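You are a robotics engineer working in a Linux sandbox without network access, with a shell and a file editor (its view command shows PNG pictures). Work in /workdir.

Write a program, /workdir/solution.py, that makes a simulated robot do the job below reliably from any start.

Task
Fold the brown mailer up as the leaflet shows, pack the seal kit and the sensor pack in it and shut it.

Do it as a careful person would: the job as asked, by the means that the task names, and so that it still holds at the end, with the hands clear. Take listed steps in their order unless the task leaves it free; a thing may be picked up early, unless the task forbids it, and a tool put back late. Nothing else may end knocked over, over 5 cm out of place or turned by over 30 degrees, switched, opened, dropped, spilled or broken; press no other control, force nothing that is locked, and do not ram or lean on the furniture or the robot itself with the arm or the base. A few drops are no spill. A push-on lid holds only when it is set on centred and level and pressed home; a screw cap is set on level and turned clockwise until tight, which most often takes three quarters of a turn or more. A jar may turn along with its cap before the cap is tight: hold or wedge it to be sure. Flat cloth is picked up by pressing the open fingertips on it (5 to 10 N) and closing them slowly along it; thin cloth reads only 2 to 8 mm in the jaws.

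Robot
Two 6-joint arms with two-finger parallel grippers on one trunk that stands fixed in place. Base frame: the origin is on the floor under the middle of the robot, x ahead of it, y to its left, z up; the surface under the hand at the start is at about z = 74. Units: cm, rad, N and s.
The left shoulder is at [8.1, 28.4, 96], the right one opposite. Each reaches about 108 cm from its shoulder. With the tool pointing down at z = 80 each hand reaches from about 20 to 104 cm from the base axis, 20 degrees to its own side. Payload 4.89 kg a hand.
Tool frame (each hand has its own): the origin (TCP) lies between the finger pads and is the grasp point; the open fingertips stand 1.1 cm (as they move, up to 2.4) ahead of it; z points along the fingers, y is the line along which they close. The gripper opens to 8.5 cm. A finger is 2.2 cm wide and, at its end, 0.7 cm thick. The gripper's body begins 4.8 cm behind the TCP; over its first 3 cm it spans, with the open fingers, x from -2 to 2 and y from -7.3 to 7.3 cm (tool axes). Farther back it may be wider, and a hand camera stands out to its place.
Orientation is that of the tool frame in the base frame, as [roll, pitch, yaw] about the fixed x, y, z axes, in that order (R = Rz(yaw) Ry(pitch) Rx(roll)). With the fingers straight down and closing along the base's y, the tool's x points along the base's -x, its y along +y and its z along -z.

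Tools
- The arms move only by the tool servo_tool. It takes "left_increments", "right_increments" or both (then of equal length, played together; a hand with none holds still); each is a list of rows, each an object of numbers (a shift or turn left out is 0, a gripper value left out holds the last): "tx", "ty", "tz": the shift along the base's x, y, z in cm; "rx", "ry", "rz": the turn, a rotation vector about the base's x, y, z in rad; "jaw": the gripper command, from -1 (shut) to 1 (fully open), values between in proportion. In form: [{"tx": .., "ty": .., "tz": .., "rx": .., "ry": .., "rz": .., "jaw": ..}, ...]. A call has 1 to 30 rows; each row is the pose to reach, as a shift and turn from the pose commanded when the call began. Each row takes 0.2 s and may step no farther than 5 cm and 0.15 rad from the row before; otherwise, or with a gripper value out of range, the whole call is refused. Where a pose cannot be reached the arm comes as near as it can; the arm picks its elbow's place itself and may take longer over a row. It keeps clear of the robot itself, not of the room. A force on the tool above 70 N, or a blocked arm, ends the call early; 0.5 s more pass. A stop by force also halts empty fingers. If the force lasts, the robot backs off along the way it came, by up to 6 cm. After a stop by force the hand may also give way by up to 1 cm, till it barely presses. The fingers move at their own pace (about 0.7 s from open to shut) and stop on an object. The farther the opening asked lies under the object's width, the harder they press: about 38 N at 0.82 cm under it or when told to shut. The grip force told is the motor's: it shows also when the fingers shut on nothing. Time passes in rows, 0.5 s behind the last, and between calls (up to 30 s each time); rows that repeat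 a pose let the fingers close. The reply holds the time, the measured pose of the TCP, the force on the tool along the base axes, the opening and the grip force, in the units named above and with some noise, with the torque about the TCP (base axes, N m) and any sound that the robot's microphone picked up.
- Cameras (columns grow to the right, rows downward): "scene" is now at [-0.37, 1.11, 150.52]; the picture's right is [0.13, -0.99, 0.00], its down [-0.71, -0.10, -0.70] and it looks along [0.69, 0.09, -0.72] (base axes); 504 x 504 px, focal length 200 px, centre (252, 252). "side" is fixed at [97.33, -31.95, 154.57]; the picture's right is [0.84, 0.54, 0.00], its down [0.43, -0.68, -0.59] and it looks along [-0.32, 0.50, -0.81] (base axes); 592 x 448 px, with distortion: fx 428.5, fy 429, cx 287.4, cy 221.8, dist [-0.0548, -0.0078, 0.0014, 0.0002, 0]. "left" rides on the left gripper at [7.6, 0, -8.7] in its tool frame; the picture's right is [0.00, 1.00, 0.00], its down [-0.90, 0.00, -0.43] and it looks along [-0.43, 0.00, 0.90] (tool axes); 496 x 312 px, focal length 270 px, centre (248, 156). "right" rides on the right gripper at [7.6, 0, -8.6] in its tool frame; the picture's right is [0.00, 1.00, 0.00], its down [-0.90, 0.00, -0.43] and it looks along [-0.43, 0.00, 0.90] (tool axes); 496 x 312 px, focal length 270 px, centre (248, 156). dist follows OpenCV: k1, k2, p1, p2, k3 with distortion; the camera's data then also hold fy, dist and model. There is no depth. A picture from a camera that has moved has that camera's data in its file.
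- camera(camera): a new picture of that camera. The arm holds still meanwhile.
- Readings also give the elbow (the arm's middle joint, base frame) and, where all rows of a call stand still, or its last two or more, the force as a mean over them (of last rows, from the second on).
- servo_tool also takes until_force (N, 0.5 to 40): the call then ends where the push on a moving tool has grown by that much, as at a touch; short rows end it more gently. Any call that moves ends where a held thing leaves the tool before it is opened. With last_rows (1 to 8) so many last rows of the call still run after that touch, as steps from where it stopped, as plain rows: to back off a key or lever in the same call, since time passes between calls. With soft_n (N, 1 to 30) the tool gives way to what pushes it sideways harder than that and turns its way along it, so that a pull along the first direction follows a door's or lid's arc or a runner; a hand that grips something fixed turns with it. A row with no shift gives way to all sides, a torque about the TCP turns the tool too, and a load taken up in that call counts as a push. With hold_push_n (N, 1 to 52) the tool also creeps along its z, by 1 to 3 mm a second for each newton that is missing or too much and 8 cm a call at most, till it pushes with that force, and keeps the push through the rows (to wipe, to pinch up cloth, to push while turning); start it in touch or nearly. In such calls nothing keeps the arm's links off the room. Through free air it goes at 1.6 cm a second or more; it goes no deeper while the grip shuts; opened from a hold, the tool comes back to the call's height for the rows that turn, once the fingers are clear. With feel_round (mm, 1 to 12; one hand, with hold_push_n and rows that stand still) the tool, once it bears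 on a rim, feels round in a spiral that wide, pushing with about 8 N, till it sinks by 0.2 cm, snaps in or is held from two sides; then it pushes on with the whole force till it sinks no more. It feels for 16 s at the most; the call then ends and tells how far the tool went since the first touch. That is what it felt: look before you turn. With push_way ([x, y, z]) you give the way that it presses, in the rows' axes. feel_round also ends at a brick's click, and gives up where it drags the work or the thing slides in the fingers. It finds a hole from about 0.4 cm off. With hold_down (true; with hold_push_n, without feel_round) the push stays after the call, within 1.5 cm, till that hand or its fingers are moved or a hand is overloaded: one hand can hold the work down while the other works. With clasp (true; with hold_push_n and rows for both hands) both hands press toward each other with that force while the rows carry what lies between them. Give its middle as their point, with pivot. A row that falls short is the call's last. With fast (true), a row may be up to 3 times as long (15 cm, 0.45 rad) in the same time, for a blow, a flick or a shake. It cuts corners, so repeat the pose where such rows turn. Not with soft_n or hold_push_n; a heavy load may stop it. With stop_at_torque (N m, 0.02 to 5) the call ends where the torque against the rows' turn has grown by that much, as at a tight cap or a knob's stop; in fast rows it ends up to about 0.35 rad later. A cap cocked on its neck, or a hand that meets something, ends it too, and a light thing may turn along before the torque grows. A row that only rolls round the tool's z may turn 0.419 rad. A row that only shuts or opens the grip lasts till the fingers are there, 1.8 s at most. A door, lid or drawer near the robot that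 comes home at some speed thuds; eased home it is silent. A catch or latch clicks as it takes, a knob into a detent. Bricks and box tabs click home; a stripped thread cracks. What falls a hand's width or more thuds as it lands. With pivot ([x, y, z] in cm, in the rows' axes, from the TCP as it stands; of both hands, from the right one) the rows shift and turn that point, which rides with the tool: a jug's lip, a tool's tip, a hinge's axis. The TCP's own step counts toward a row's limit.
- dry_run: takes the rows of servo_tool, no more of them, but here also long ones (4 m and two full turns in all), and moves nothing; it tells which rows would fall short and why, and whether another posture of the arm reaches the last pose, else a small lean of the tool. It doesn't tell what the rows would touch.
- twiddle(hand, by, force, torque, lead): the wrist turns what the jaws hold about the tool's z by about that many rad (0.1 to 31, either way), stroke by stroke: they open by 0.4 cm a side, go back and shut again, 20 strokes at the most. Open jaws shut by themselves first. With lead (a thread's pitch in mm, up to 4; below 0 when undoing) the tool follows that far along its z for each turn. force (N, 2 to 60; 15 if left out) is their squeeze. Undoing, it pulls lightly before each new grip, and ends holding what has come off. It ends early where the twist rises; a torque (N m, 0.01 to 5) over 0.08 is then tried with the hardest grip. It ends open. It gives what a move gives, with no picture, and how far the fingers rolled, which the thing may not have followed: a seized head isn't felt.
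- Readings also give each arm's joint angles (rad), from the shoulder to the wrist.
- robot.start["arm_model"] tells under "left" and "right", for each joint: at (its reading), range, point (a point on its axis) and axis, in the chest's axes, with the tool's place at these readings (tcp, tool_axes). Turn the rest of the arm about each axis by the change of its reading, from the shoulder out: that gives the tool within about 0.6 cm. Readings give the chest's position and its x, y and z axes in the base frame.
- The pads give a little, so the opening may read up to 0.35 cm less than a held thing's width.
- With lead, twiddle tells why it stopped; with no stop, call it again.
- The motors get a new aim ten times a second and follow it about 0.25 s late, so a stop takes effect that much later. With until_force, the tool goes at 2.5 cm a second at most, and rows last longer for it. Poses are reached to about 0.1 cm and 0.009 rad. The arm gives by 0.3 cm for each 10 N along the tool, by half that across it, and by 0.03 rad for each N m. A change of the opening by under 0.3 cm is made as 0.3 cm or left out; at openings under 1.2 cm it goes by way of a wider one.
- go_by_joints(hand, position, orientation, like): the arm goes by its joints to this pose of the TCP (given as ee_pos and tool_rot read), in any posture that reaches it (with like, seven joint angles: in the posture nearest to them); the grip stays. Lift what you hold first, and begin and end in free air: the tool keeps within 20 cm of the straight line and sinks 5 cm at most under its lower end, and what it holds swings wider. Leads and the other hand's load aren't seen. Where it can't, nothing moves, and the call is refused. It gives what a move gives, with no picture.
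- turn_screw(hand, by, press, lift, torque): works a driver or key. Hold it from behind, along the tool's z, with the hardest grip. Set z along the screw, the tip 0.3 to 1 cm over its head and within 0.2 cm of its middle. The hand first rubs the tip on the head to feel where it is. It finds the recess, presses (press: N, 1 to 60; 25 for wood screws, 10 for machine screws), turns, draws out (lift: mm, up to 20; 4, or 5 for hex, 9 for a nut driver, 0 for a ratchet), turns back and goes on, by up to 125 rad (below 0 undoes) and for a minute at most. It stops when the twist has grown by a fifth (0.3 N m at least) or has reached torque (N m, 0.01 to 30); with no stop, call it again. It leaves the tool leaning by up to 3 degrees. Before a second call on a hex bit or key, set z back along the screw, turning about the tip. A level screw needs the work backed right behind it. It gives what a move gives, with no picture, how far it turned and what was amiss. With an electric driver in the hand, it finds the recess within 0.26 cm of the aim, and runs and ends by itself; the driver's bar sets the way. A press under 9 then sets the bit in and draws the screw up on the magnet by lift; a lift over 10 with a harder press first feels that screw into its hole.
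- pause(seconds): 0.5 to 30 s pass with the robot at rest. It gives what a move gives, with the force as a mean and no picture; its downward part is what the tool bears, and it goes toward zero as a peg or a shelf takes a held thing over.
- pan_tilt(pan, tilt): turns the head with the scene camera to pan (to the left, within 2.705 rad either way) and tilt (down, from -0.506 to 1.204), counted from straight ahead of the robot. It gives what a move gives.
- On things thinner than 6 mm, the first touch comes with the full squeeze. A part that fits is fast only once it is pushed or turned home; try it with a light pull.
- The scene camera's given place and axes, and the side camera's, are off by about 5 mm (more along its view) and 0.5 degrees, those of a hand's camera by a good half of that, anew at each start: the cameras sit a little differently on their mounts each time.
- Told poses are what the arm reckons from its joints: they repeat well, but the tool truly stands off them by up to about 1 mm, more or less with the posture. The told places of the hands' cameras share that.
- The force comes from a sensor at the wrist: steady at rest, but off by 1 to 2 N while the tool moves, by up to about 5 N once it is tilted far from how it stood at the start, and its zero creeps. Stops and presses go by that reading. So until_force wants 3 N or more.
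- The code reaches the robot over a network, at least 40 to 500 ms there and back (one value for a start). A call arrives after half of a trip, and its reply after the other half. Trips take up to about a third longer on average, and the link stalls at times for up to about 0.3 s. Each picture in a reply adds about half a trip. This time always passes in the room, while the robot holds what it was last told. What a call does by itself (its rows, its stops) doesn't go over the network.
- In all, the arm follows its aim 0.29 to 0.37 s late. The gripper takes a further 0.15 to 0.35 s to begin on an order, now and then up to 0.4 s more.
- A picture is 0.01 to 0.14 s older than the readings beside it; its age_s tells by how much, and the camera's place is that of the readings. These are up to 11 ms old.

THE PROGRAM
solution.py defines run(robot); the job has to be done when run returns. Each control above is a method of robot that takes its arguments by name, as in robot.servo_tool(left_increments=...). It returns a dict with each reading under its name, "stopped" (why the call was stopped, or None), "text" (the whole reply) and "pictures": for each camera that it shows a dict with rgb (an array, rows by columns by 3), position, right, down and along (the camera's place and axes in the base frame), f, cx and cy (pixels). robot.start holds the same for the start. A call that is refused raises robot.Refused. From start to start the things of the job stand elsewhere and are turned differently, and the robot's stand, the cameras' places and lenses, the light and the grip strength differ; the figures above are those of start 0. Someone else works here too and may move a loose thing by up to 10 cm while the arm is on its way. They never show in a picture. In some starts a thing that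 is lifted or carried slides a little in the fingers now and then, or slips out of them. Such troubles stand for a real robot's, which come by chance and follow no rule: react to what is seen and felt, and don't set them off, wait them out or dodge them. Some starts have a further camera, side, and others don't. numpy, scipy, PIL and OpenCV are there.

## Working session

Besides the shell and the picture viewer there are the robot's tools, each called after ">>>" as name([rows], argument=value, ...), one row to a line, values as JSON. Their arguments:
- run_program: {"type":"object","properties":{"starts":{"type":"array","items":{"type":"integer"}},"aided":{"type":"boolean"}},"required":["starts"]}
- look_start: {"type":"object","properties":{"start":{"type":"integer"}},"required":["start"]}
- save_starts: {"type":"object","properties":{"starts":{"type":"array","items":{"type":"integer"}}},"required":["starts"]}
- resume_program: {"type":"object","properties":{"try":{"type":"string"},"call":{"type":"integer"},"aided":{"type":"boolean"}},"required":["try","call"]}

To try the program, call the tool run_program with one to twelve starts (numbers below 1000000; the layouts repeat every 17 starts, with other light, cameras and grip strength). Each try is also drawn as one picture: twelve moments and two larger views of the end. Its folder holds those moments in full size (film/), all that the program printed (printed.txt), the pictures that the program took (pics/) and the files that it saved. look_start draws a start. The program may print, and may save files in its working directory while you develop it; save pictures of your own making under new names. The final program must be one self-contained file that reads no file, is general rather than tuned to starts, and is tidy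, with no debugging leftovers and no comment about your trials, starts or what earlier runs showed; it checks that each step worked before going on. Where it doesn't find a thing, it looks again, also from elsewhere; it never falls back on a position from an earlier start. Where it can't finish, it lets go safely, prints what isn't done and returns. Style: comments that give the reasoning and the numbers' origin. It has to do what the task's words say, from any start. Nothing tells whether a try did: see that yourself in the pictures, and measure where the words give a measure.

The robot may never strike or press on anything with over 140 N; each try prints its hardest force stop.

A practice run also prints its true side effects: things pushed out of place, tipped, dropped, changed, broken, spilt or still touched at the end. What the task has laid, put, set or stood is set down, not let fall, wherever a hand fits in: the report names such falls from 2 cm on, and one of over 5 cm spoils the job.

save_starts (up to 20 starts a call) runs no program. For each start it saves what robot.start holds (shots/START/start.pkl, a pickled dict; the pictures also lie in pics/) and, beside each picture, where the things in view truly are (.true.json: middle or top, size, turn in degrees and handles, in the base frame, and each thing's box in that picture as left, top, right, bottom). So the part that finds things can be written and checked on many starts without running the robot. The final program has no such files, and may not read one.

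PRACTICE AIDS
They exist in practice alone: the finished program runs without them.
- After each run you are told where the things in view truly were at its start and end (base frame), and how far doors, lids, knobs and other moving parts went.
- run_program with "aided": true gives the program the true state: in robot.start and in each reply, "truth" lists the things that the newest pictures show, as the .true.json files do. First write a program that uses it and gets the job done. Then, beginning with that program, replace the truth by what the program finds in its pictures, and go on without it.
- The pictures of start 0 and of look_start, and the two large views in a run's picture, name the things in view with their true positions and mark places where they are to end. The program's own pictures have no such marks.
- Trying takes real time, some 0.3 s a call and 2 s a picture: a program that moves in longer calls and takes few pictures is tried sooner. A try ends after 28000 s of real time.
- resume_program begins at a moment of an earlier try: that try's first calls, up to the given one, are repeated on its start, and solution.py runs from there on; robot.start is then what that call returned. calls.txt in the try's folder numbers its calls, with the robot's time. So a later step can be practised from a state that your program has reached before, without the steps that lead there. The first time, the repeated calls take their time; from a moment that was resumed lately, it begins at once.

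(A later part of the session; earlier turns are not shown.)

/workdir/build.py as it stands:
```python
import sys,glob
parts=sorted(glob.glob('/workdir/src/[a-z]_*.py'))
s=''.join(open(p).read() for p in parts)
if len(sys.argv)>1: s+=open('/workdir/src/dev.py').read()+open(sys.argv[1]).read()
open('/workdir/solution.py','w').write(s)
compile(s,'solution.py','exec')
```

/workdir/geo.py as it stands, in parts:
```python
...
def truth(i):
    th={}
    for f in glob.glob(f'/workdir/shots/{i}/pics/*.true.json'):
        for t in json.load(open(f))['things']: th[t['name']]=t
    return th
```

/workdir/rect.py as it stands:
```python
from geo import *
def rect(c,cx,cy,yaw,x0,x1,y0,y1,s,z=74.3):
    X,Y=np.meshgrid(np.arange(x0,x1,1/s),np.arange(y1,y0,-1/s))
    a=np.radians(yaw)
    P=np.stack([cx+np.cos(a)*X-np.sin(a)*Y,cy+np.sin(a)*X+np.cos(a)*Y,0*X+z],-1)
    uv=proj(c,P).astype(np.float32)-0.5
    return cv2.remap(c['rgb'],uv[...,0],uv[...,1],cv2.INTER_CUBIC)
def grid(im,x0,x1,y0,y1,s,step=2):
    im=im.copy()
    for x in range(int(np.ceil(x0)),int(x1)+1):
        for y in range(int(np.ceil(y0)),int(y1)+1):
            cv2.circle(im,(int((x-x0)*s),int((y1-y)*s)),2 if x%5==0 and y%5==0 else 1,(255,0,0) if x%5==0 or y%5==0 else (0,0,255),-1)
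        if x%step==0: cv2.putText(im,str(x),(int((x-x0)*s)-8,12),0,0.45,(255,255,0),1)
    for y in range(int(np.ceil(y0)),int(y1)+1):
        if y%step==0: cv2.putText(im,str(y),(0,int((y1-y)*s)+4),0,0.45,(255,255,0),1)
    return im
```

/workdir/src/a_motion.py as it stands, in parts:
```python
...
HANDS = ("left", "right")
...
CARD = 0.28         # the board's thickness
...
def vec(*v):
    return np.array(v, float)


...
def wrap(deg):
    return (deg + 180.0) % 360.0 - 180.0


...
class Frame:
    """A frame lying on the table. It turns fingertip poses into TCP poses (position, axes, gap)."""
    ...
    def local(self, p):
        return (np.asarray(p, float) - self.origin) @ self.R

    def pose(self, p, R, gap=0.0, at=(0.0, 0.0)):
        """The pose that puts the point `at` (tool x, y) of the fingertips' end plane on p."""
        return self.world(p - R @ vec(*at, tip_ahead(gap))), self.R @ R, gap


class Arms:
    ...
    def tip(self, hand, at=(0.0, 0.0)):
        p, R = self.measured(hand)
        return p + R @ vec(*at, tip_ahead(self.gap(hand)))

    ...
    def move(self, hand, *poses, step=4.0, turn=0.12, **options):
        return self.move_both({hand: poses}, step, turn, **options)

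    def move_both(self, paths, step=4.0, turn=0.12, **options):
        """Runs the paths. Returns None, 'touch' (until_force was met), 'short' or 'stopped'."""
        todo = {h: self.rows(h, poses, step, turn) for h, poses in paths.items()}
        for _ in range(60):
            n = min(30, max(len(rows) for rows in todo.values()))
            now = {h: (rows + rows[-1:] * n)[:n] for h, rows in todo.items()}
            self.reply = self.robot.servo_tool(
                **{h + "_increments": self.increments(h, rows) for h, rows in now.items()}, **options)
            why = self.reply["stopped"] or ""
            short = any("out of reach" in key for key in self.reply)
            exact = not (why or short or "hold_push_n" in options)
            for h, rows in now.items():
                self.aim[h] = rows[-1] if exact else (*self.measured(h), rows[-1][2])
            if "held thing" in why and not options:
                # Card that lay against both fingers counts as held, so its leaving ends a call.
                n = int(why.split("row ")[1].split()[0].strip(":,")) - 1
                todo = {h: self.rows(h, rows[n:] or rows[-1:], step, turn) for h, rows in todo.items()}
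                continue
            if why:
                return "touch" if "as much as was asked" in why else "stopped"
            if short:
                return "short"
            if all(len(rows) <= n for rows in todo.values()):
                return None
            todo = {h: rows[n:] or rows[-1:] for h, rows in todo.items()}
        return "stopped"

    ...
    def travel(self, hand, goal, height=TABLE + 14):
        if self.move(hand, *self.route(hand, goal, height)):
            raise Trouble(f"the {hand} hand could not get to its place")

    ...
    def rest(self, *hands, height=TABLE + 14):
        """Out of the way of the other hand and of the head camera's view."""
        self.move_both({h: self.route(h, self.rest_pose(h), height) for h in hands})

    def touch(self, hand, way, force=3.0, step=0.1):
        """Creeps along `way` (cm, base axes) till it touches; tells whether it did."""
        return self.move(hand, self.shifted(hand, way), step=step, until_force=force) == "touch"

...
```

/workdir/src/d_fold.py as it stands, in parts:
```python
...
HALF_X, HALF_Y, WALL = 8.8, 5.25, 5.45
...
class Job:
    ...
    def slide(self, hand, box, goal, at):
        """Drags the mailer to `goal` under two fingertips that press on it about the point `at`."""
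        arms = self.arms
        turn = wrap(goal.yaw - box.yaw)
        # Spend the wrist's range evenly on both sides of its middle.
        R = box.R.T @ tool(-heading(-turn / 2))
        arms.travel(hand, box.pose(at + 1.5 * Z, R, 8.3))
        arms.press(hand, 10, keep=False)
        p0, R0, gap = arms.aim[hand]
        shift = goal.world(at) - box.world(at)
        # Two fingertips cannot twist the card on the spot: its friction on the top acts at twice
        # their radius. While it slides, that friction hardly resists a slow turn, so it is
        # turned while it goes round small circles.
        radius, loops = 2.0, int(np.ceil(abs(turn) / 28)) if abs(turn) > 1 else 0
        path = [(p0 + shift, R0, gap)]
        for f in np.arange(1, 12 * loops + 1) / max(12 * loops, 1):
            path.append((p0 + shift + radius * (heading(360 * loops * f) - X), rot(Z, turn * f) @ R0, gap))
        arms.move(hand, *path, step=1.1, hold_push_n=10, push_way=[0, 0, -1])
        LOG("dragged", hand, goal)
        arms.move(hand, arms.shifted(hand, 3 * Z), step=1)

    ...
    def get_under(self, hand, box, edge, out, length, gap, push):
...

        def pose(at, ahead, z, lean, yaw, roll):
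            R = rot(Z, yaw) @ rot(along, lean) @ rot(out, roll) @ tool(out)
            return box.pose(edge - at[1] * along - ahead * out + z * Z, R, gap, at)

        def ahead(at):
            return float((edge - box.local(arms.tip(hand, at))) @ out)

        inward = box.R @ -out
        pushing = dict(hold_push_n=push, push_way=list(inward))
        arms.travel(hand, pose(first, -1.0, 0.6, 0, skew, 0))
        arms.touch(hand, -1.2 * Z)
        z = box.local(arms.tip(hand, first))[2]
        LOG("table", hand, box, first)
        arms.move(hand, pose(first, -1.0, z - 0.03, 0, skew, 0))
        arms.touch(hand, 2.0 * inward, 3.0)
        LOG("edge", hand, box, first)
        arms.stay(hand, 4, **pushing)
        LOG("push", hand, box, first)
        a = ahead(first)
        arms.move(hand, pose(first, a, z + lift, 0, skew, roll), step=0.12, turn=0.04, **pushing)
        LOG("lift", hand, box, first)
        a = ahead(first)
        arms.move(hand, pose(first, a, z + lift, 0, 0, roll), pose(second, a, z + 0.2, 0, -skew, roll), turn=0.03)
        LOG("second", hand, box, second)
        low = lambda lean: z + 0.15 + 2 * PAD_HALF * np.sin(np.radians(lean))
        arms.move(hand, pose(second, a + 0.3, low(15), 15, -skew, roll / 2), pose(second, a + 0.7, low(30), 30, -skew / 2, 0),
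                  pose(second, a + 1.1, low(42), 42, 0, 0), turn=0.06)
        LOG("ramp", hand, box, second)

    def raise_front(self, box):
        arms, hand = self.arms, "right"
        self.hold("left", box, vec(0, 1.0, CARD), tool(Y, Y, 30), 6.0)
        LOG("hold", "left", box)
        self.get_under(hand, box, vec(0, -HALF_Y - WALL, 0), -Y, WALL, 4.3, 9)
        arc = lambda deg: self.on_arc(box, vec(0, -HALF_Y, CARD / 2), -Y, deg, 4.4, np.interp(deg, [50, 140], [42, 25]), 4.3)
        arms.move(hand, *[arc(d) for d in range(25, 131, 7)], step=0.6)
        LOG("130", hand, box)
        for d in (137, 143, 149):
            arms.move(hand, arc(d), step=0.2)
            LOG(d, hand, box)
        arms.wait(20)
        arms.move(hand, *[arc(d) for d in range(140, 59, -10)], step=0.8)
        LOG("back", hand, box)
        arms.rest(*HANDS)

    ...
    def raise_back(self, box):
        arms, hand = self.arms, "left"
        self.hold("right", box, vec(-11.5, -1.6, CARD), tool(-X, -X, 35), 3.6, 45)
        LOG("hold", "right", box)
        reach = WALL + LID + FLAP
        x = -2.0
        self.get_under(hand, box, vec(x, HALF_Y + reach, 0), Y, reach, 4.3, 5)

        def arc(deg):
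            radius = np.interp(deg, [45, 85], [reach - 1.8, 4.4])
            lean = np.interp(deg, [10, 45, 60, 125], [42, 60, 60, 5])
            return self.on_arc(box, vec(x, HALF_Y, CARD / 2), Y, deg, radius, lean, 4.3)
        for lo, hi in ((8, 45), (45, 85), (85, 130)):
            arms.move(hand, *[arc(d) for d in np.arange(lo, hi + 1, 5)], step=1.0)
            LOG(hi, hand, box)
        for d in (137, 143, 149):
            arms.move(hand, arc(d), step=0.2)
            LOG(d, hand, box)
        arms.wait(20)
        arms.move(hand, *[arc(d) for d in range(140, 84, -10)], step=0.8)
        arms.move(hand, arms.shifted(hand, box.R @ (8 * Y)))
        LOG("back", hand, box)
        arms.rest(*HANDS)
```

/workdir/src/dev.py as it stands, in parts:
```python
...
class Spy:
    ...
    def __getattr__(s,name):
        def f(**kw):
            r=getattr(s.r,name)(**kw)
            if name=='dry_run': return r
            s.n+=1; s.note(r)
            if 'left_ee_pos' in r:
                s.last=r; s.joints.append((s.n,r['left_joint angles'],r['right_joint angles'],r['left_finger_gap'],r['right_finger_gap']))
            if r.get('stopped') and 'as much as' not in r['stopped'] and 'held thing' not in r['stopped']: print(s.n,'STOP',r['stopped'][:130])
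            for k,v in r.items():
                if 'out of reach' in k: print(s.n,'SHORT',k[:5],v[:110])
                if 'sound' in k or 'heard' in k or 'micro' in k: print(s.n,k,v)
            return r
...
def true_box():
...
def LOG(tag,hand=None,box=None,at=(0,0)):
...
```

View /workdir/start0/pics/000_scene.png

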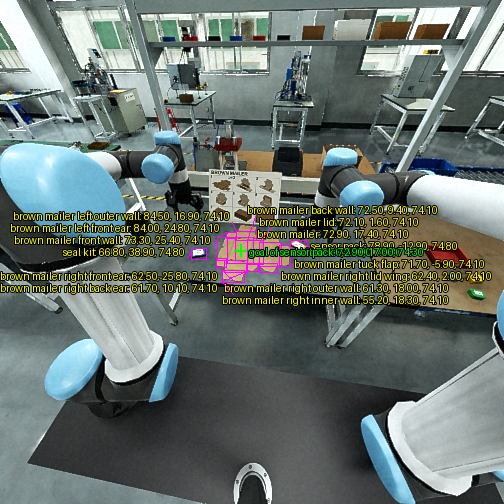

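```bash
cd /workdir && ls my runs runs/016_start3 && cat runs/016_start3/printed.txt && cat runs/016_start3/calls.txt | cut -c1-200 | head -30 && cat kin.py
```

```text
my:
g1.png
g2.png
leaf0.png
leaf1.png
rects.png
scenes.png
top.png
top2.png

runs:
002_start0
003_start0
004_start3
005_start3
006_start3
007_start3
008_start3
009_start3
010_start3
011_start3
012_start2
013_start3
014_start3
015_start3
016_start3

runs/016_start3:
calls.txt
film
film.png
joints.pkl
pics
printed.txt
solution.py
5 dragged r[3.07 2.57 0.33] F[-1.3  1.1  2.2] M[-1.   3.2] -98 
6 slid r[3.09 2.47 3.19] F[-0.7  0.1 -0.2] M[-1.   3.2] -98 
11 dragged r[-0.03  3.97  0.23] F[-2.7 -3.2 10. ] M[-2.3  1.8] -37 
12 slid r[-0.13  4.06  2.91] F[-1.3 -1.1 -0.3] M[-2.3  1.8] -37 
16 hold l[0.12 1.   0.8 ] F[-3.7 -4.4 38.7] M[0. 0.] 0 
18 table r[  2.67 -11.72   0.08] F[-0.3  0.1  0.4] M[0.1 0.1] 0 
20 edge r[  2.88 -11.46   0.05] F[-0.7  0.9  1.8] M[0.1 0.1] 0 
21 push r[  2.83 -10.85   0.02] F[-0.3 -2.   1.6] M[0.1 0.1] 0 
22 lift r[  2.91 -10.33   1.08] F[-0.3 -2.1  0.2] M[0.1 0.1] 0 
23 second r[ -2.93 -10.63   0.2 ] F[ 0.7 -7.7 -0.4] M[0.  0.1] 0 
24 ramp r[-2.86 -9.24  1.73] F[-0.6 -0.7  2.4] M[0.1 0.3] 0 
25 130 r[ 0.03 -3.49  3.07] F[-1.4 -1.2  1.1] M[0.1 0.3] 0 
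26 137 r[-0.01 -3.08  2.78] F[-1.1 -0.8  1.6] M[0.1 0.3] 0 
27 143 r[-0.01 -2.8   2.39] F[-1.2 -0.5  1.7] M[0.1 0.3] 0 
28 149 r[ 0.01 -2.5   2.09] F[-1.3 -0.3  1.8] M[0.1 0.3] 0 
30 back r[-0.03 -8.35  3.21] F[-0.5 -0.7  1.8] M[0.1 0.3] -1 
32 front done M[59.5, -2.0, 74.1] -38.0 
35 hold r[-11.52  -1.46   0.88] F[ 3.3 -8.4 45.5] M[0. 0.] -0 
37 table l[-4.87 26.72  0.1 ] F[-0.2 -1.4  1.8] M[0. 0.] -0 
39 edge l[-4.82 26.75  0.09] F[-0.4 -1.7  1.5] M[0. 0.] -0 
40 push l[-4.83 26.41  0.08] F[0.2 1.5 2.7] M[0. 0.] 1 
41 lift l[-4.88 25.67  0.96] F[ 0.2  0.2 -0.6] M[0. 0.] 1 
42 second l[ 0.86 25.9   0.25] F[-1.   3.7  0. ] M[0. 0.] -0 
43 ramp l[ 0.84 24.58  1.73] F[0.8 1.4 0.1] M[0. 0.] -0 
44 45 l[-1.99 19.6  11.82] F[ 1.   1.9 -0.4] M[-0.1  0.1] 1 
45 85 l[-2.04  6.65  3.81] F[ 0.1  0.3 -0.1] M[-0.1  0.1] 1 
46 130 l[-1.98  3.64  3.52] F[-0.9 -0.8 -0.3] M[-0.1  0.1] 1 
47 137 l[-1.98  3.27  3.18] F[ 0.5 -0.9 -1. ] M[-0.1  0.1] 1 
48 143 l[-1.99  2.95  2.83] F[-0.2  0.5  0.1] M[-0.1  0.1] 1 
49 149 l[-2.    2.65  2.41] F[-0.6 -0.4 -0.1] M[-0.1  0.1] 1 
52 back l[-1.95 14.32  3.95] F[1.2 0.1 0. ] M[-0.1  0.1] 1 
54 back done M[59.5, -1.9, 74.1] -37.0 
1 1.9 s servo_tool
2 6.0 s servo_tool
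3 9.7 s servo_tool
4 11.6 s servo_tool
5 13.2 s servo_tool
6 14.7 s servo_tool
7 17.1 s servo_tool
8 20.4 s servo_tool
9 22.4 s servo_tool
10 29.6 s servo_tool
11 34.8 s servo_tool
12 37.0 s servo_tool
13 41.1 s servo_tool
14 47.7 s servo_tool
15 50.7 s servo_tool
16 52.7 s servo_tool
17 56.4 s servo_tool
18 58.3 s servo_tool
19 59.4 s servo_tool
20 61.2 s servo_tool
21 63.0 s servo_tool
22 65.1 s servo_tool
23 67.0 s servo_tool
24 71.0 s servo_tool
25 76.1 s servo_tool
26 77.7 s servo_tool
27 79.2 s servo_tool
28 80.8 s servo_tool
29 101.5 s pause
30 105.1 s servo_tool
from lib0 import *
import geo
AM=geo.start(0)['arm_model']; IDX=[0,1,3,4,5,6]
def hat(a): return np.array([[0,-a[2],a[1]],[a[2],0,-a[0]],[-a[1],a[0],0]])
class Arm:
    def __init__(s,h):
        m=AM[h]; s.h=h; s.q0=np.array(m['at'])[IDX]; s.pt=np.array(m['point'])[IDX]+[0,0,96]; s.ax=np.array([unit(a) for a in np.array(m['axis'])[IDX]])
        s.lim=np.array(m['range'])[IDX]; s.tcp=np.array(m['tcp'])+[0,0,96]; s.R0=np.array(m['tool_axes']).T; s.K=[hat(a) for a in s.ax]
    def fk(s,q):
        R=np.eye(3);t=np.zeros(3);P=[];A=[]
        for i in range(6):
            P.append(R@s.pt[i]+t);A.append(R@s.ax[i])
            d=q[i]-s.q0[i];K=s.K[i];r=np.eye(3)+np.sin(d)*K+(1-np.cos(d))*K@K
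            t=t+R@(s.pt[i]-r@s.pt[i]);R=R@r
        return R@s.tcp+t,R@s.R0,np.array(P),np.array(A)
    def ik(s,p,R,q,it=30):
        q=np.array(q,float)
        for _ in range(it):
            p0,R0,P,A=s.fk(q); e=np.r_[p-p0,30*rvec(R@R0.T)]
            if e@e<1e-4: break
            J=np.vstack([np.cross(A,p0-P).T,30*A.T]); dq=J.T@np.linalg.solve(J@J.T+1.0*np.eye(6),e)
            q=np.clip(q+dq*min(1,0.4/np.abs(dq).max()),s.lim[:,0],s.lim[:,1])
        return q,np.linalg.norm(e)
    def reach(s,p,R,q=None):
        """follow a straight line from the start posture, as the servo would"""
        q=s.q0 if q is None else q; p0,R0,_,_=s.fk(q); w=rvec(R@R0.T)
        for k in (0.25,0.5,0.75): q,_=s.ik(p0+(p-p0)*k,rot(w*k)@R0,q,4)
        return s.ik(p,R,q)
    def caps(s,q,j=-1):
        p,R,P,A=s.fk(q); T=lambda *v:p+R@np.array(v,float); g=(j+1)*2.125
        w2=P[4]; w3=T(0,0,-24.2); w1=P[3]; u=unit(w2-w1)
        wk=np.interp(j,[-1,0,1],[5.2,5.7,6.3])
        return {'upper':(P[1],P[2]+(P[1]-P[2])@A[1]*A[1],6),'elb':(P[2],P[2]+1.35*((P[1]-P[2])@A[1])*A[1],6.5),'fore':(P[2],P[3],4.5),'w1':(w1-5*u,w1+5*u,4.5),'w12':(w1,w2,4.2),'w2':(w2-2.5*unit(w3-w2),w3,4.2),'w3':(T(0,0,-27),T(0,0,-13),4.0),
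          'body':(T(0,0,-13),T(0,0,-8),3.0),'box':(T(-3.3,0,-9),T(-3.3,0,-11),1.9),'cam':(T(4,0,-12),T(8.3,0,-10),1.7),'kn':(T(0,-wk,-6.5),T(0,wk,-6.5),1.6),
          'ka':(T(0,wk,-6.5),T(0,g+2,-3),1.4),'kb':(T(0,-wk,-6.5),T(0,-g-2,-3),1.4),'fa':(T(0,g+.6,-3),T(0,g+.5,1),1.1),'fb':(T(0,-g-.6,-3),T(0,-g-.5,1),1.1)}
def segd(a,b,c,d):
    u,v,w=b-a,d-c,a-c;A,B,C,D,E=u@u,u@v,v@v,u@w,v@w;den=A*C-B*B
    s=np.clip((B*E-C*D)/den,0,1) if den>1e-9 else 0;t=np.clip((B*s+E)/C,0,1);s=np.clip((B*t-D)/A,0,1)
    return np.linalg.norm(w+s*u-t*v)
ARM={h:Arm(h) for h in ('left','right')}
def clear(ql,qr,jl=-1,jr=-1):
    a,b=ARM['left'].caps(ql,jl),ARM['right'].caps(qr,jr)
    return min((segd(x[0],x[1],y[0],y[1])-x[2]-y[2],n,m) for n,x in a.items() for m,y in b.items())
def low(h,q,j=-1):
    return min((min(c[0][2],c[1][2])-c[2]-74,n) for n,c in ARM[h].caps(q,j).items() if n[0] not in 'fk' or n=='fore')
if __name__=='__main__':
    ql=np.array([0.403, 1.281, 0.0, 0.442, 1.3, 1.471, 0.227])[IDX]; qr=np.array([0.702, 0.728, 0.0, 2.005, 3.267, 2.103, 0.703])[IDX]
    print(ARM['left'].fk(ql)[0],ARM['right'].fk(qr)[0],clear(ql,qr,0.6,0))
```

```bash
cd /workdir && python3 -c "
from geo import *
t=truth(3)
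for k,v in t.items(): print(k,{a:b for a,b in v.items() if a!='name'})
" | cut -c1-420; cat gview.py; cat runs/008_start3/printed.txt | head -60
```

```text
brown mailer {'centre': [62.1, -1.8, 74.1], 'size': [17.6, 10.5, 0.3], 'yaw': -99.0, 'tilt': 0, 'foot_top_z': [74.0, 74.3], 'box': [0, 88, 89, 168]}
seal kit {'centre': [66.8, 29.9, 74.8], 'size': [7.2, 5.0, 1.6], 'yaw': -10.0, 'tilt': 0, 'foot_top_z': [74.0, 75.6], 'box': [226, 132, 269, 185]}
brown mailer inside {'top': [62.5, -1.9, 74.3], 'size': [13.2, 7.8], 'yaw': -99.0}
sensor pack {'centre': [63.5, -27.0, 74.8], 'size': [8.0, 4.4, 1.6], 'yaw': -110.0, 'tilt': 0, 'foot_top_z': [74.0, 75.6]}
brown mailer right inner wall {'centre': [59.4, -19.3, 74.1], 'handles': [[59.1, -21.2, 74.1]], 'moves': 'turns', 'axis': [-0.99, 0.15, 0.0], 'pivot': [59.8, -16.7, 74.1], 'now': 0.0, 'shut_open': [90.0, 0.0]}
brown mailer right wall top {'centre': [59.9, -16.3, 74.1], 'moves': 'turns', 'axis': [-0.99, 0.15, 0.0], 'pivot': [59.9, -16.0, 74.1], 'now': 0.0, 'shut_open': [90.0, 0.0]}
brown mailer right front ear {'centre': [52.7, -11.3, 74.1], 'handles': [[52.8, -13.1, 74.1]], 'moves': 'turns', 'axis': [-0.99, 0.15, 0.0], 'pivot': [52.8, -9.0, 74.1], 'now': -0.0, 'shut_open': [90.0, 0.0]}
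brown mailer right outer wall {'centre': [60.3, -13.3, 74.1], 'moves': 'turns', 'axis': [-0.99, 0.15, 0.0], 'pivot': [60.8, -10.5, 74.1], 'now': -0.0, 'shut_open': [90.0, 0.0]}
brown mailer left inner wall {'centre': [64.8, 15.7, 74.1], 'handles': [[65.1, 17.6, 74.1]], 'moves': 'turns', 'axis': [0.99, -0.15, 0.0], 'pivot': [64.4, 13.0, 74.1], 'now': 0.0, 'shut_open': [90.0, 0.0], 'box': [128, 108, 170, 175]}
brown mailer left wall top {'centre': [64.3, 12.7, 74.1], 'moves': 'turns', 'axis': [0.99, -0.15, 0.0], 'pivot': [64.3, 12.3, 74.1], 'now': 0.0, 'shut_open': [90.0, 0.0], 'box': [123, 108, 130, 172]}
brown mailer right back ear {'centre': [68.2, -13.7, 74.1], 'handles': [[67.6, -15.3, 74.1]], 'moves': 'turns', 'axis': [-0.99, 0.15, 0.0], 'pivot': [68.8, -11.4, 74.1], 'now': 0.0, 'shut_open': [90.0, 0.0]}
brown mailer left front ear {'centre': [56.0, 10.0, 74.1], 'handles': [[56.6, 11.7, 74.1]], 'moves': 'turns', 'axis': [0.99, -0.15, 0.0], 'pivot': [55.4, 7.8, 74.1], 'now': -0.0, 'shut_open': [90.0, 0.0], 'box': [74, 58, 116, 102]}
brown mailer left outer wall {'centre': [63.8, 9.7, 74.1], 'moves': 'turns', 'axis': [0.99, -0.15, 0.0], 'pivot': [63.4, 6.9, 74.1], 'now': -0.0, 'shut_open': [90.0, 0.0], 'box': [81, 99, 127, 174]}
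brown mailer front wall {'centre': [54.2, -0.6, 74.1], 'moves': 'turns', 'axis': [0.15, 0.99, 0.0], 'pivot': [56.9, -1.0, 74.1], 'now': 0.0, 'shut_open': [90.0, 0.0], 'box': [0, 47, 80, 99]}
brown mailer right lid wing {'centre': [76.4, -13.8, 74.1], 'handles': [[77.1, -15.8, 74.1]], 'moves': 'turns', 'axis': [-0.99, 0.15, 0.0], 'pivot': [76.4, -11.8, 74.1], 'now': 0.0, 'shut_open': [90.0, 0.0]}
brown mailer left back ear {'centre': [71.5, 7.6, 74.1], 'handles': [[71.4, 9.4, 74.1]], 'moves': 'turns', 'axis': [0.99, -0.15, 0.0], 'pivot': [71.4, 5.4, 74.1], 'now': 0.0, 'shut_open': [90.0, 0.0], 'box': [87, 169, 121, 198]}
from rect import *
def view(n,ax,b,off=0):
    c=pickle.load(open('runs/003_start0/'+n+'.pkl','rb')); p,R=c['hand']
    x0,x1,y0,y1,s=b
    X,Y=np.meshgrid(np.arange(x0,x1,1/s),np.arange(y1,y0,-1/s))
    P=p+X[...,None]*R[:,ax]-Y[...,None]*R[:,2]+np.array([0,-off,0])
    uv=proj(c,P).astype(np.float32)-0.5
    im=(255*(c['rgb']/255.)**0.55).astype(np.uint8)
    return grid(cv2.remap(im,uv[...,0],uv[...,1],cv2.INTER_CUBIC),*b)
b=(-8,8,-4,10,38)
A=[view(f'ga0_{j}',1,b,1.1) for j in (1,0,-0.5,-1)]+[view('gb0_-1',0,b,0.5)]
A.append(0*A[0])
cv2.imwrite('my/g1.png',np.vstack([np.hstack(A[:3]),np.hstack(A[3:])])[:,:,::-1])
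b=(-14,14,-4,32,24)
cv2.imwrite('my/g2.png',np.hstack([view('ga1_-1',1,b),view('gb1_-1',0,b)])[:,:,::-1])
[[-0. -1.  0.]
 [-1.  0.  0.]
 [-0.  0. -1.]]
3 hold l[0.09 3.47 0.72] F[ -1.8 -13.5  38.3] r[22.74 -7.67 25.44] F[ 0.4 -0.2 -0.4] M[0.  0.  0.1] -99 t0  ?T,lfe,lI,rI
6 touch r[  2.98 -11.47   0.04] F[ 0.1 -0.6  1.8] M[0.  0.  0.1] -99 t0  ?T,lG,lI,rI
7 edge r[  2.98 -10.66   0.04] F[ 0.8 -2.3  1.5] M[-0.   0.1  0.1] -99 t0  ?T,lG,lI,rI
8 push r[  3.04 -10.55   0.06] F[ 0.6 -9.5  2.5] M[0.1 0.1 0.1] -98 t0  ?T,lG,lI,rI
9 lift r[  3.04 -10.33   0.9 ] F[ 1.4 -6.7 -2.7] M[0.1 0.3 0.2] -98 t0 F8 ?T,lG,lI,rI
10 yaw0 r[  3.01 -10.38   0.87] F[ 1.  -8.9 -1.7] M[0.1 0.3 0.2] -98 t0 F8 ?T,lG,lI,rI
11 yaw- r[ -2.64 -10.32   0.1 ] F[ 0.2 -7.1 -2.7] M[0.1 0.3 0.2] -98 t0 F8 ?T,lG,lI,rI
12 ramp r[-2.73 -9.91  1.43] F[  3.4 -11.8  24.5] M[0.  0.4 0.4] -98 t3 F10 B3 lO0 rO0 ?T,lG,lI,rI
STOP stopped in row 5 (right hand): the held thing left the tool; the commanded pose is now the measured one
13 in r[-2.78 -9.21  1.57] F[ 0.7 -1.9  4.3] M[0.  0.4 0.6] -98 t5 F11 B5 lO1 rO1 ?T,lG,lI,rI
14 to 20 r[-2.86 -9.26  1.55] F[ 1.  -0.7  7.2] M[0.  0.4 0.6] -98 t5 F11 B5 lO1 rO1 ?T,lG,lI,rI
15 back r[-2.88 -9.27  1.57] F[ 1.9  3.7 25.6] M[0.  0.4 0.6] -98 t5 F11 B5 lO1 rO1 ?T,lG,lI,rI
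16 to 30 r[-2.79 -9.1   1.94] F[ 1.3 -4.9 -0.7] M[0.  0.5 0.7] -98 t6 F12 B6 lO1 rO1 ?T,lG,lI,rI
17 back r[-2.82 -9.21  1.59] F[ 2.9  6.4 25.7] M[0.  0.5 0.6] -98 t5 F11 B5 lO1 rO1 ?T,lG,lI,rI
STOP stopped in row 2 (right hand): the held thing left the tool; the commanded pose is now the measured one
18 to 45 r[-2.83 -9.24  1.59] F[ 1.1 -2.1  4.2] M[0.  0.5 0.6] -98 t5 F11 B5 lO1 rO1 ?T,lG,lI,rI
19 back r[-2.86 -9.24  1.59] F[ 2.4  6.2 22.1] M[0.  0.5 0.6] -98 t5 F11 B5 lO1 rO1 ?T,lG,lI,rI
20 to 60 r[-2.93 -7.6   3.62] F[ 1.2 -5.6 -0.8] M[0.  0.6 1.1] -98 t11 F25 B11 lO2 rO2 ?T,lG,lI,rI
21 back r[-2.9  -9.27  1.6 ] F[ 1.8  5.5 22.1] M[0.  0.5 0.3] -99 t2 F19 B2 lO1 rO1 ?T,lG,lI,rI
22 to 75 r[-2.92 -6.54  4.06] F[-1.  -6.8  0.3] M[0.  0.5 0.6] -99 t5 F57 B5 lO1 rO1 ?T,lG,lI,rI
23 back r[-2.89 -9.27  1.6 ] F[ 2.1  6.5 23.2] M[0.  0.5 0.1] -98 t0 F27 lO1 rO1 ?T,lG,lI,rI
24 to 90 r[-2.92 -5.36  4.37] F[ 0.  -5.3  3. ] M[0.  0.5 0.1] -99 t0 F84 lO1 rO1 ?T,lG,lI,rI
25 back r[-2.92 -9.21  1.57] F[ 2.2  6.5 23.2] M[0.  0.5 0.1] -99 t0 F42 lO1 rO1 ?T,lG,lI,rI
26 to 110 r[-2.85 -3.86  4.23] F[ 0.5 -5.2  3.6] M[0.  0.5 0.1] -99 t0 F105 lO1 rO1 ?T,lG,lI,rI
27 back r[-2.89 -9.18  1.6 ] F[ 1.8  6.4 23.7] M[0.  0.5 0.1] -99 t0 F53 lO1 rO1 ?T,lG,lI,rI
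28 wait r[-2.89 -9.18  1.6 ] F[ 1.7  6.4 23.8] M[0.  0.5 0.1] -99 t0 F53 lO1 rO1 ?T,lG,lI,rI
29 wait r[-2.89 -9.18  1.6 ] F[ 2.3  6.4 24. ] M[0.  0.5 0.1] -99 t0 F53 lO1 rO1 ?T,lG,lI,rI
```

View /workdir/my/leaf0.png

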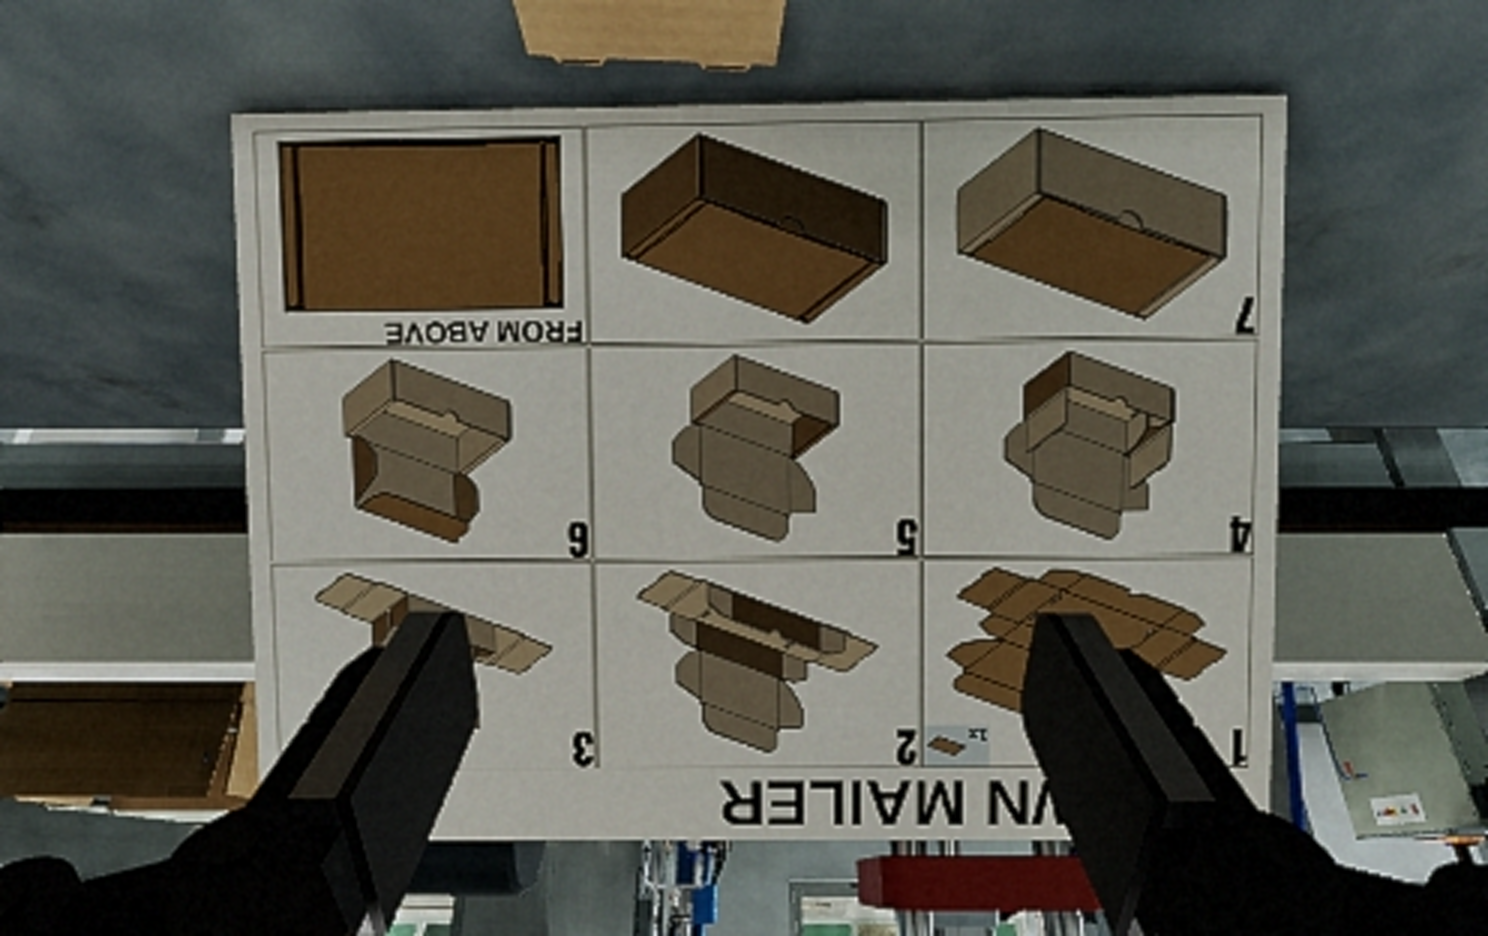

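View /workdir/my/scenes.png

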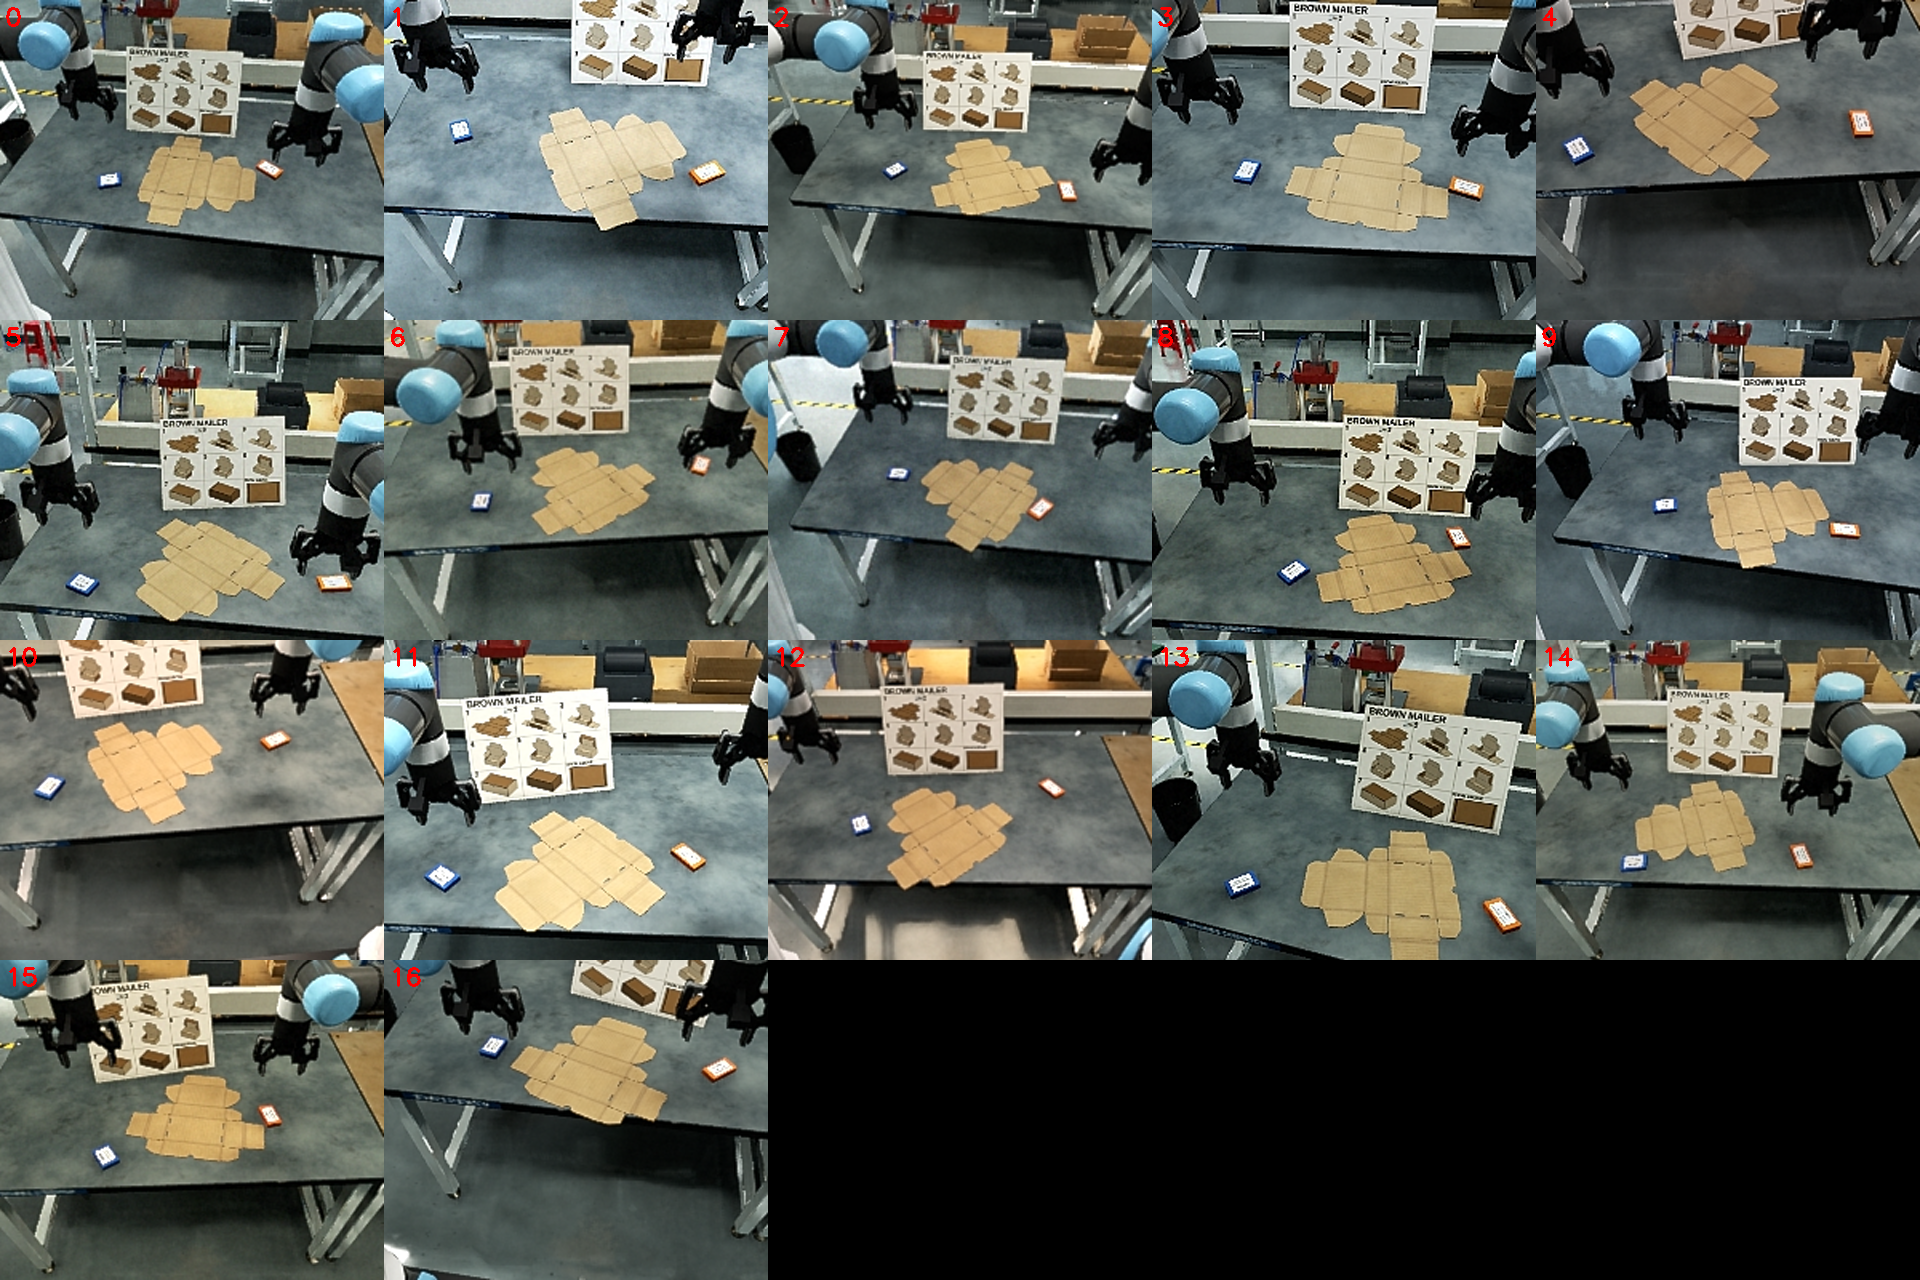

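```bash
cd /workdir && python3 - <<'E'
import re
p='src/a_motion.py'; s=open(p).read()
s=s.replace('''            if "held thing" in why and not options:''','''            if "held thing" in why:''')
open(p,'w').write(s)
p='src/d_fold.py'; s=open(p).read()
s=s.replace("radius, loops = 2.0, int(np.ceil(abs(turn) / 28))","radius, loops = 2.5, int(np.ceil(abs(turn) / 22))").replace("step=1.1, hold_push_n=10","step=1.5, hold_push_n=10")
old=s[s.index("        inward = box.R @ -out\n"):s.index("        low = lambda lean")]
new='''        inward = box.R @ -out
        arms.travel(hand, pose(first, -0.8, 0.6, 0, skew, 0))
        arms.touch(hand, -1.2 * Z)
        z = box.local(arms.tip(hand, first))[2]
        LOG("table", hand, box, first)
        arms.move(hand, pose(first, -0.8, z - 0.02, 0, skew, 0))
        arms.touch(hand, 1.8 * inward, 5.0)
        LOG("edge", hand, box, first)
        a = ahead(first) + push
        arms.move(hand, pose(first, a, z - 0.02, 0, skew, 0), step=0.15)
        LOG("push", hand, box, first)
        arms.move(hand, pose(first, a + 0.1, z + lift, 0, skew, roll), step=0.12, turn=0.04)
        LOG("lift", hand, box, first)
        a += 0.1
        arms.move(hand, pose(first, a, z + lift, 0, 0, roll), pose(second, a, z + 0.1, 0, -skew, roll), turn=0.03)
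        LOG("second", hand, box, second)
'''
s=s.replace(old,new).replace("-Y, WALL, 4.3, 9)","-Y, WALL, 4.3, 0.45)").replace("Y, reach, 4.3, 5)","Y, reach, 4.3, 0.25)")
open(p,'w').write(s)
p='src/dev.py'; s=open(p).read()
s=s.replace("""            for k,v in r.items():
                if 'out of""","""            if r.get('stopped') and 'held thing' in r['stopped']: print(s.n,'ht',end='; ')
            for k,v in r.items():
                if 'out of""")
open(p,'w').write(s)
E
cat > t.py <<'E'
def trial(job):
    a=job.arms; edge=44.5
    a.rest(*HANDS)
    for k in range(4):
        box=true_box(); goal=Frame(edge+17,-4,0)
        if abs(wrap(box.yaw))<6: break
        job.slide('right',box,goal,vec(0,0,CARD)); LOG('slid','right',goal)
    a.rest('right')
    job.raise_front(true_box()); LOG('front done')
    job.raise_back(true_box()); LOG('back done')
E
python3 build.py t.py
```

```text
(no output)
```

>>> run_program(starts=[3], aided=true)

```text
start 3: the program ran to its end; ended at 224 s after 65 calls; force stops 0; side effects: none; picture: runs/017_start3/film.png
truly, at the start (base frame, cm): brown mailer middle [62.1, -1.8, 74.1], turned -99.0 degrees; seal kit middle [66.8, 29.9, 74.8], turned -10.0 degrees; brown mailer inside top [62.5, -1.9, 74.3], turned -99.0 degrees; sensor pack middle [63.5, -27.0, 74.8], turned -110.0 degrees; brown mailer right inner wall middle [59.4, -19.3, 74.1], turned to 0.0 degrees (shut 90.0, open 0.0); brown mailer right wall top middle [59.9, -16.3, 74.1], turned to 0.0 degrees (shut 90.0, open 0.0); brown mailer right front ear middle [52.7, -11.3, 74.1], turned to -0.0 degrees (shut 90.0, open 0.0); brown mailer right outer wall middle [60.3, -13.3, 74.1], turned to -0.0 degrees (shut 90.0, open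 0.0); brown mailer left inner wall middle [64.8, 15.7, 74.1], turned to 0.0 degrees (shut 90.0, open 0.0); brown mailer left wall top middle [64.3, 12.7, 74.1], turned to 0.0 degrees (shut 90.0, open 0.0); brown mailer right back ear middle [68.2, -13.7, 74.1], turned to 0.0 degrees (shut 90.0, open 0.0); brown mailer left front ear middle [56.0, 10.0, 74.1], turned to -0.0 degrees (shut 90.0, open 0.0); brown mailer left outer wall middle [63.8, 9.7, 74.1], turned to -0.0 degrees (shut 90.0, open 0.0); brown mailer front wall middle [54.2, -0.6, 74.1], turned to 0.0 degrees (shut 90.0, open 0.0); brown mailer right lid wing middle [76.4, -13.8, 74.1], turned to 0.0 degrees (shut 90.0, open 0.0); brown mailer left back ear middle [71.5, 7.6, 74.1], turned to 0.0 degrees (shut 90.0, open 0.0)
truly, at the end (base frame, cm): brown mailer middle [61.8, -4.5, 74.2], turned -6.0 degrees; seal kit middle [66.8, 29.9, 74.8], turned -10.0 degrees; brown mailer inside top [61.9, -4.1, 74.3], turned -6.0 degrees; sensor pack middle [65.7, -29.5, 74.8], turned -140.0 degrees; brown mailer tuck flap middle [64.2, 18.6, 74.9], turned to 17.5 degrees (shut 90.0, open 0.0); brown mailer left front ear middle [50.6, -9.2, 76.7], turned to -8.4 degrees (shut 90.0, open 0.0); brown mailer left lid wing middle [53.8, 12.3, 74.2], turned to 0.0 degrees (shut 90.0, open 0.0); brown mailer front wall middle [61.3, -10.0, 76.9], turned to 85.5 degrees (shut 90.0, open 0.0); brown mailer lid middle [63.4, 11.3, 74.2], turned to 0.0 degrees (shut 90.0, open 0.0); brown mailer right front ear middle [72.0, -11.3, 76.7], turned to -8.4 degrees (shut 90.0, open 0.0); brown mailer left back ear middle [51.9, 4.4, 74.2], turned to 0.1 degrees (shut 90.0, open 0.0); brown mailer left outer wall middle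 [50.3, -3.4, 74.2], turned to -0.0 degrees (shut 90.0, open 0.0); brown mailer left wall top middle [47.2, -3.1, 74.2], turned to 0.6 degrees (shut 90.0, open 0.0); brown mailer right lid wing middle [73.1, 10.4, 74.2], turned to 0.0 degrees (shut 90.0, open 0.0); brown mailer left inner wall middle [44.2, -2.7, 74.2], turned to 0.0 degrees (shut 90.0, open 0.0); brown mailer back wall middle [62.6, 3.5, 74.2], turned to -0.0 degrees (shut 90.0, open 0.0)
truly, parts that move: brown mailer right inner wall turns from 90 (shut) to 0 (open) degrees: 0 at the start, 0 to 0.1 on the way, 0.1 at the end; brown mailer right wall top turns from 90 (shut) to 0 (open) degrees: 0 at the start, 0 to 0.1 on the way, 0.1 at the end; brown mailer right front ear turns from 90 (shut) to 0 (open) degrees: -0 at the start, -20.1 to 0.1 on the way, -8.4 at the end; brown mailer right outer wall turns from 90 (shut) to 0 (open) degrees: -0 at the start, -0 to -0 on the way, -0 at the end; brown mailer left inner wall turns from 90 (shut) to 0 (open) degrees: 0 at the start, 0 to 0 on the way, 0 at the end; brown mailer left wall top turns from 90 (shut) to 0 (open) degrees: 0 at the start, 0 to 0.6 on the way, 0.6 at the end; brown mailer right back ear turns from 90 (shut) to 0 (open) degrees: 0 at the start, 0 to 0.1 on the way, 0.1 at the end; brown mailer left front ear turns from 90 (shut) to 0 (open) degrees: -0 at the start, -20.1 to 0.1 on the way, -8.4 at the end
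t; 7 ht; 8 dragged r[ 0.17 -0.12  0.21] F[-1.9 -2.8  6.9] M[ 0.  -0.1] -41 
9 ht; 10 slid r[ 0.21 -0.13  3.19] F[-1.1 -0.2 -0.2] M[ 0.  -0.1] -41 
14 dragged r[ 0.   -0.08  0.18] F[-1.7 -2.3  6.8] M[ 0.5 -0.3] -15 
15 ht; 16 slid r[-0.01 -0.14  3.12] F[-0.8  0.3  0. ] M[ 0.6 -0.3] -15 
20 dragged r[ 0.05 -0.14  0.21] F[-2.9 -2.6  8.7] M[ 0.3 -0.4] -5 
21 ht; 22 slid r[ 0.   -0.13  3.21] F[-1.4 -0.2 -0.4] M[ 0.3 -0.4] -5 
26 hold l[0.07 1.01 0.81] F[-5.3  0.3 40.1] M[0. 0.] 0 
28 table r[  2.87 -11.53   0.06] F[-1.2 -0.4  1.4] M[0. 0.] 0 
30 edge r[  2.86 -10.68   0.03] F[-2.  -1.7  1.8] M[0. 0.] 0 
31 push r[  2.87 -10.66   0.04] F[ -2.  -11.4   2.6] M[0. 0.] 0 
32 lift r[  2.9  -10.55   0.92] F[ -0.9 -11.   -1. ] M[-0.   0.1] 0 F9
33 second r[ -2.77 -10.55   0.11] F[  1.7 -12.6  -0.4] M[-0.   0.1] 0 F9
34 ramp r[-2.83 -9.21  1.68] F[-1.9 -7.1  0.2] M[-0.   0.1] 0 F28
35 130 r[-0.01 -3.55  3.24] F[-1.1 -2.9  2.8] M[-0.   0.1] 0 F128
36 137 r[ 0.03 -3.16  2.95] F[-2.9 -3.1  3.3] M[-0.   0.1] 0 F134
37 143 r[ 0.06 -2.96  2.79] F[-3.2 -5.7  5.6] M[-0.   0.1] 0 F138 lfe-6 rfe-6
38 149 r[ 0.03 -2.71  2.51] F[-1.8 -7.6  9.3] M[-0.   0.1] 0 F142 lfe-16 rfe-16
40 back r[-0.03 -8.41  3.21] F[-1.2 -0.4  2.1] M[0.1 0.1] 0 F86 lfe-8 rfe-8
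41 ht; 42 front done M[61.9, -4.3, 74.1] -5.0 F86 lfe-8 rfe-8
45 hold r[-11.46  -1.55   0.89] F[-5.  -4.4 43.4] M[0. 0.] 0 F86 lfe-8 rfe-8
47 table l[-4.96 26.57  0.13] F[-0.8 -0.3 -0.1] M[0. 0.] 0 F86 lfe-8 rfe-8?
49 edge l[-4.77 26.11  0.07] F[-0.9 -0.8  1.8] M[0. 0.] 0 F86 lfe-8 rfe-8?
50 push l[-4.87 25.93  0.08] F[-0.1  1.4  1.1] M[0. 0.] 0 F86 lfe-8 rfe-8?
51 lift l[-4.85 25.82  1.03] F[-0.3  0.3  0.1] M[0. 0.] 0 F86 lfe-8 rfe-8?
52 second l[ 0.82 25.89  0.17] F[-1.2  2.8  0.3] M[0. 0.] 0 F86 lfe-8 rfe-8?
53 ramp l[ 1.1  25.53  1.96] F[ 3.8 19.3  2.3] M[ 0.  -0.2] -1 F86 Lid4 T8 lfe-8 rfe-8
54 ht; 55 45 l[-1.98 19.58 11.84] F[ 1.4 -1.5 -0.2] M[ 0.  -0.3] -1 F86 T18 lfe-8 rfe-8?
56 85 l[-1.98  6.6   3.82] F[ 0.6 -0.9  0.3] M[ 0.  -0.3] -1 F86 T18 lfe-8 rfe-8?
57 130 l[-2.01  3.61  3.51] F[-1.3 -0.8 -0.1] M[ 0.  -0.3] -1 F86 T18? lfe-8 rfe-8
58 137 l[-1.98  3.19  3.13] F[-0.3  0.4  0.3] M[ 0.  -0.3] -1 F86 T18? lfe-8 rfe-8
59 143 l[-1.95  2.92  2.82] F[ 0.  -0.1  0.4] M[ 0.  -0.3] -1 F86 T18? lfe-8 rfe-8
60 149 l[-1.98  2.6   2.47] F[0.3 0.5 0.2] M[ 0.  -0.3] -1 F86 T18? lfe-8 rfe-8
63 back l[-2.01 14.31  3.88] F[ 0.8 -1.2  0.2] M[ 0.  -0.2] -1 F86 T18 lfe-8 rfe-8?
64 ht; 65 back done M[61.8, -4.5, 74.2] -6.0 F86 T18 lfe-8 rfe-8
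```

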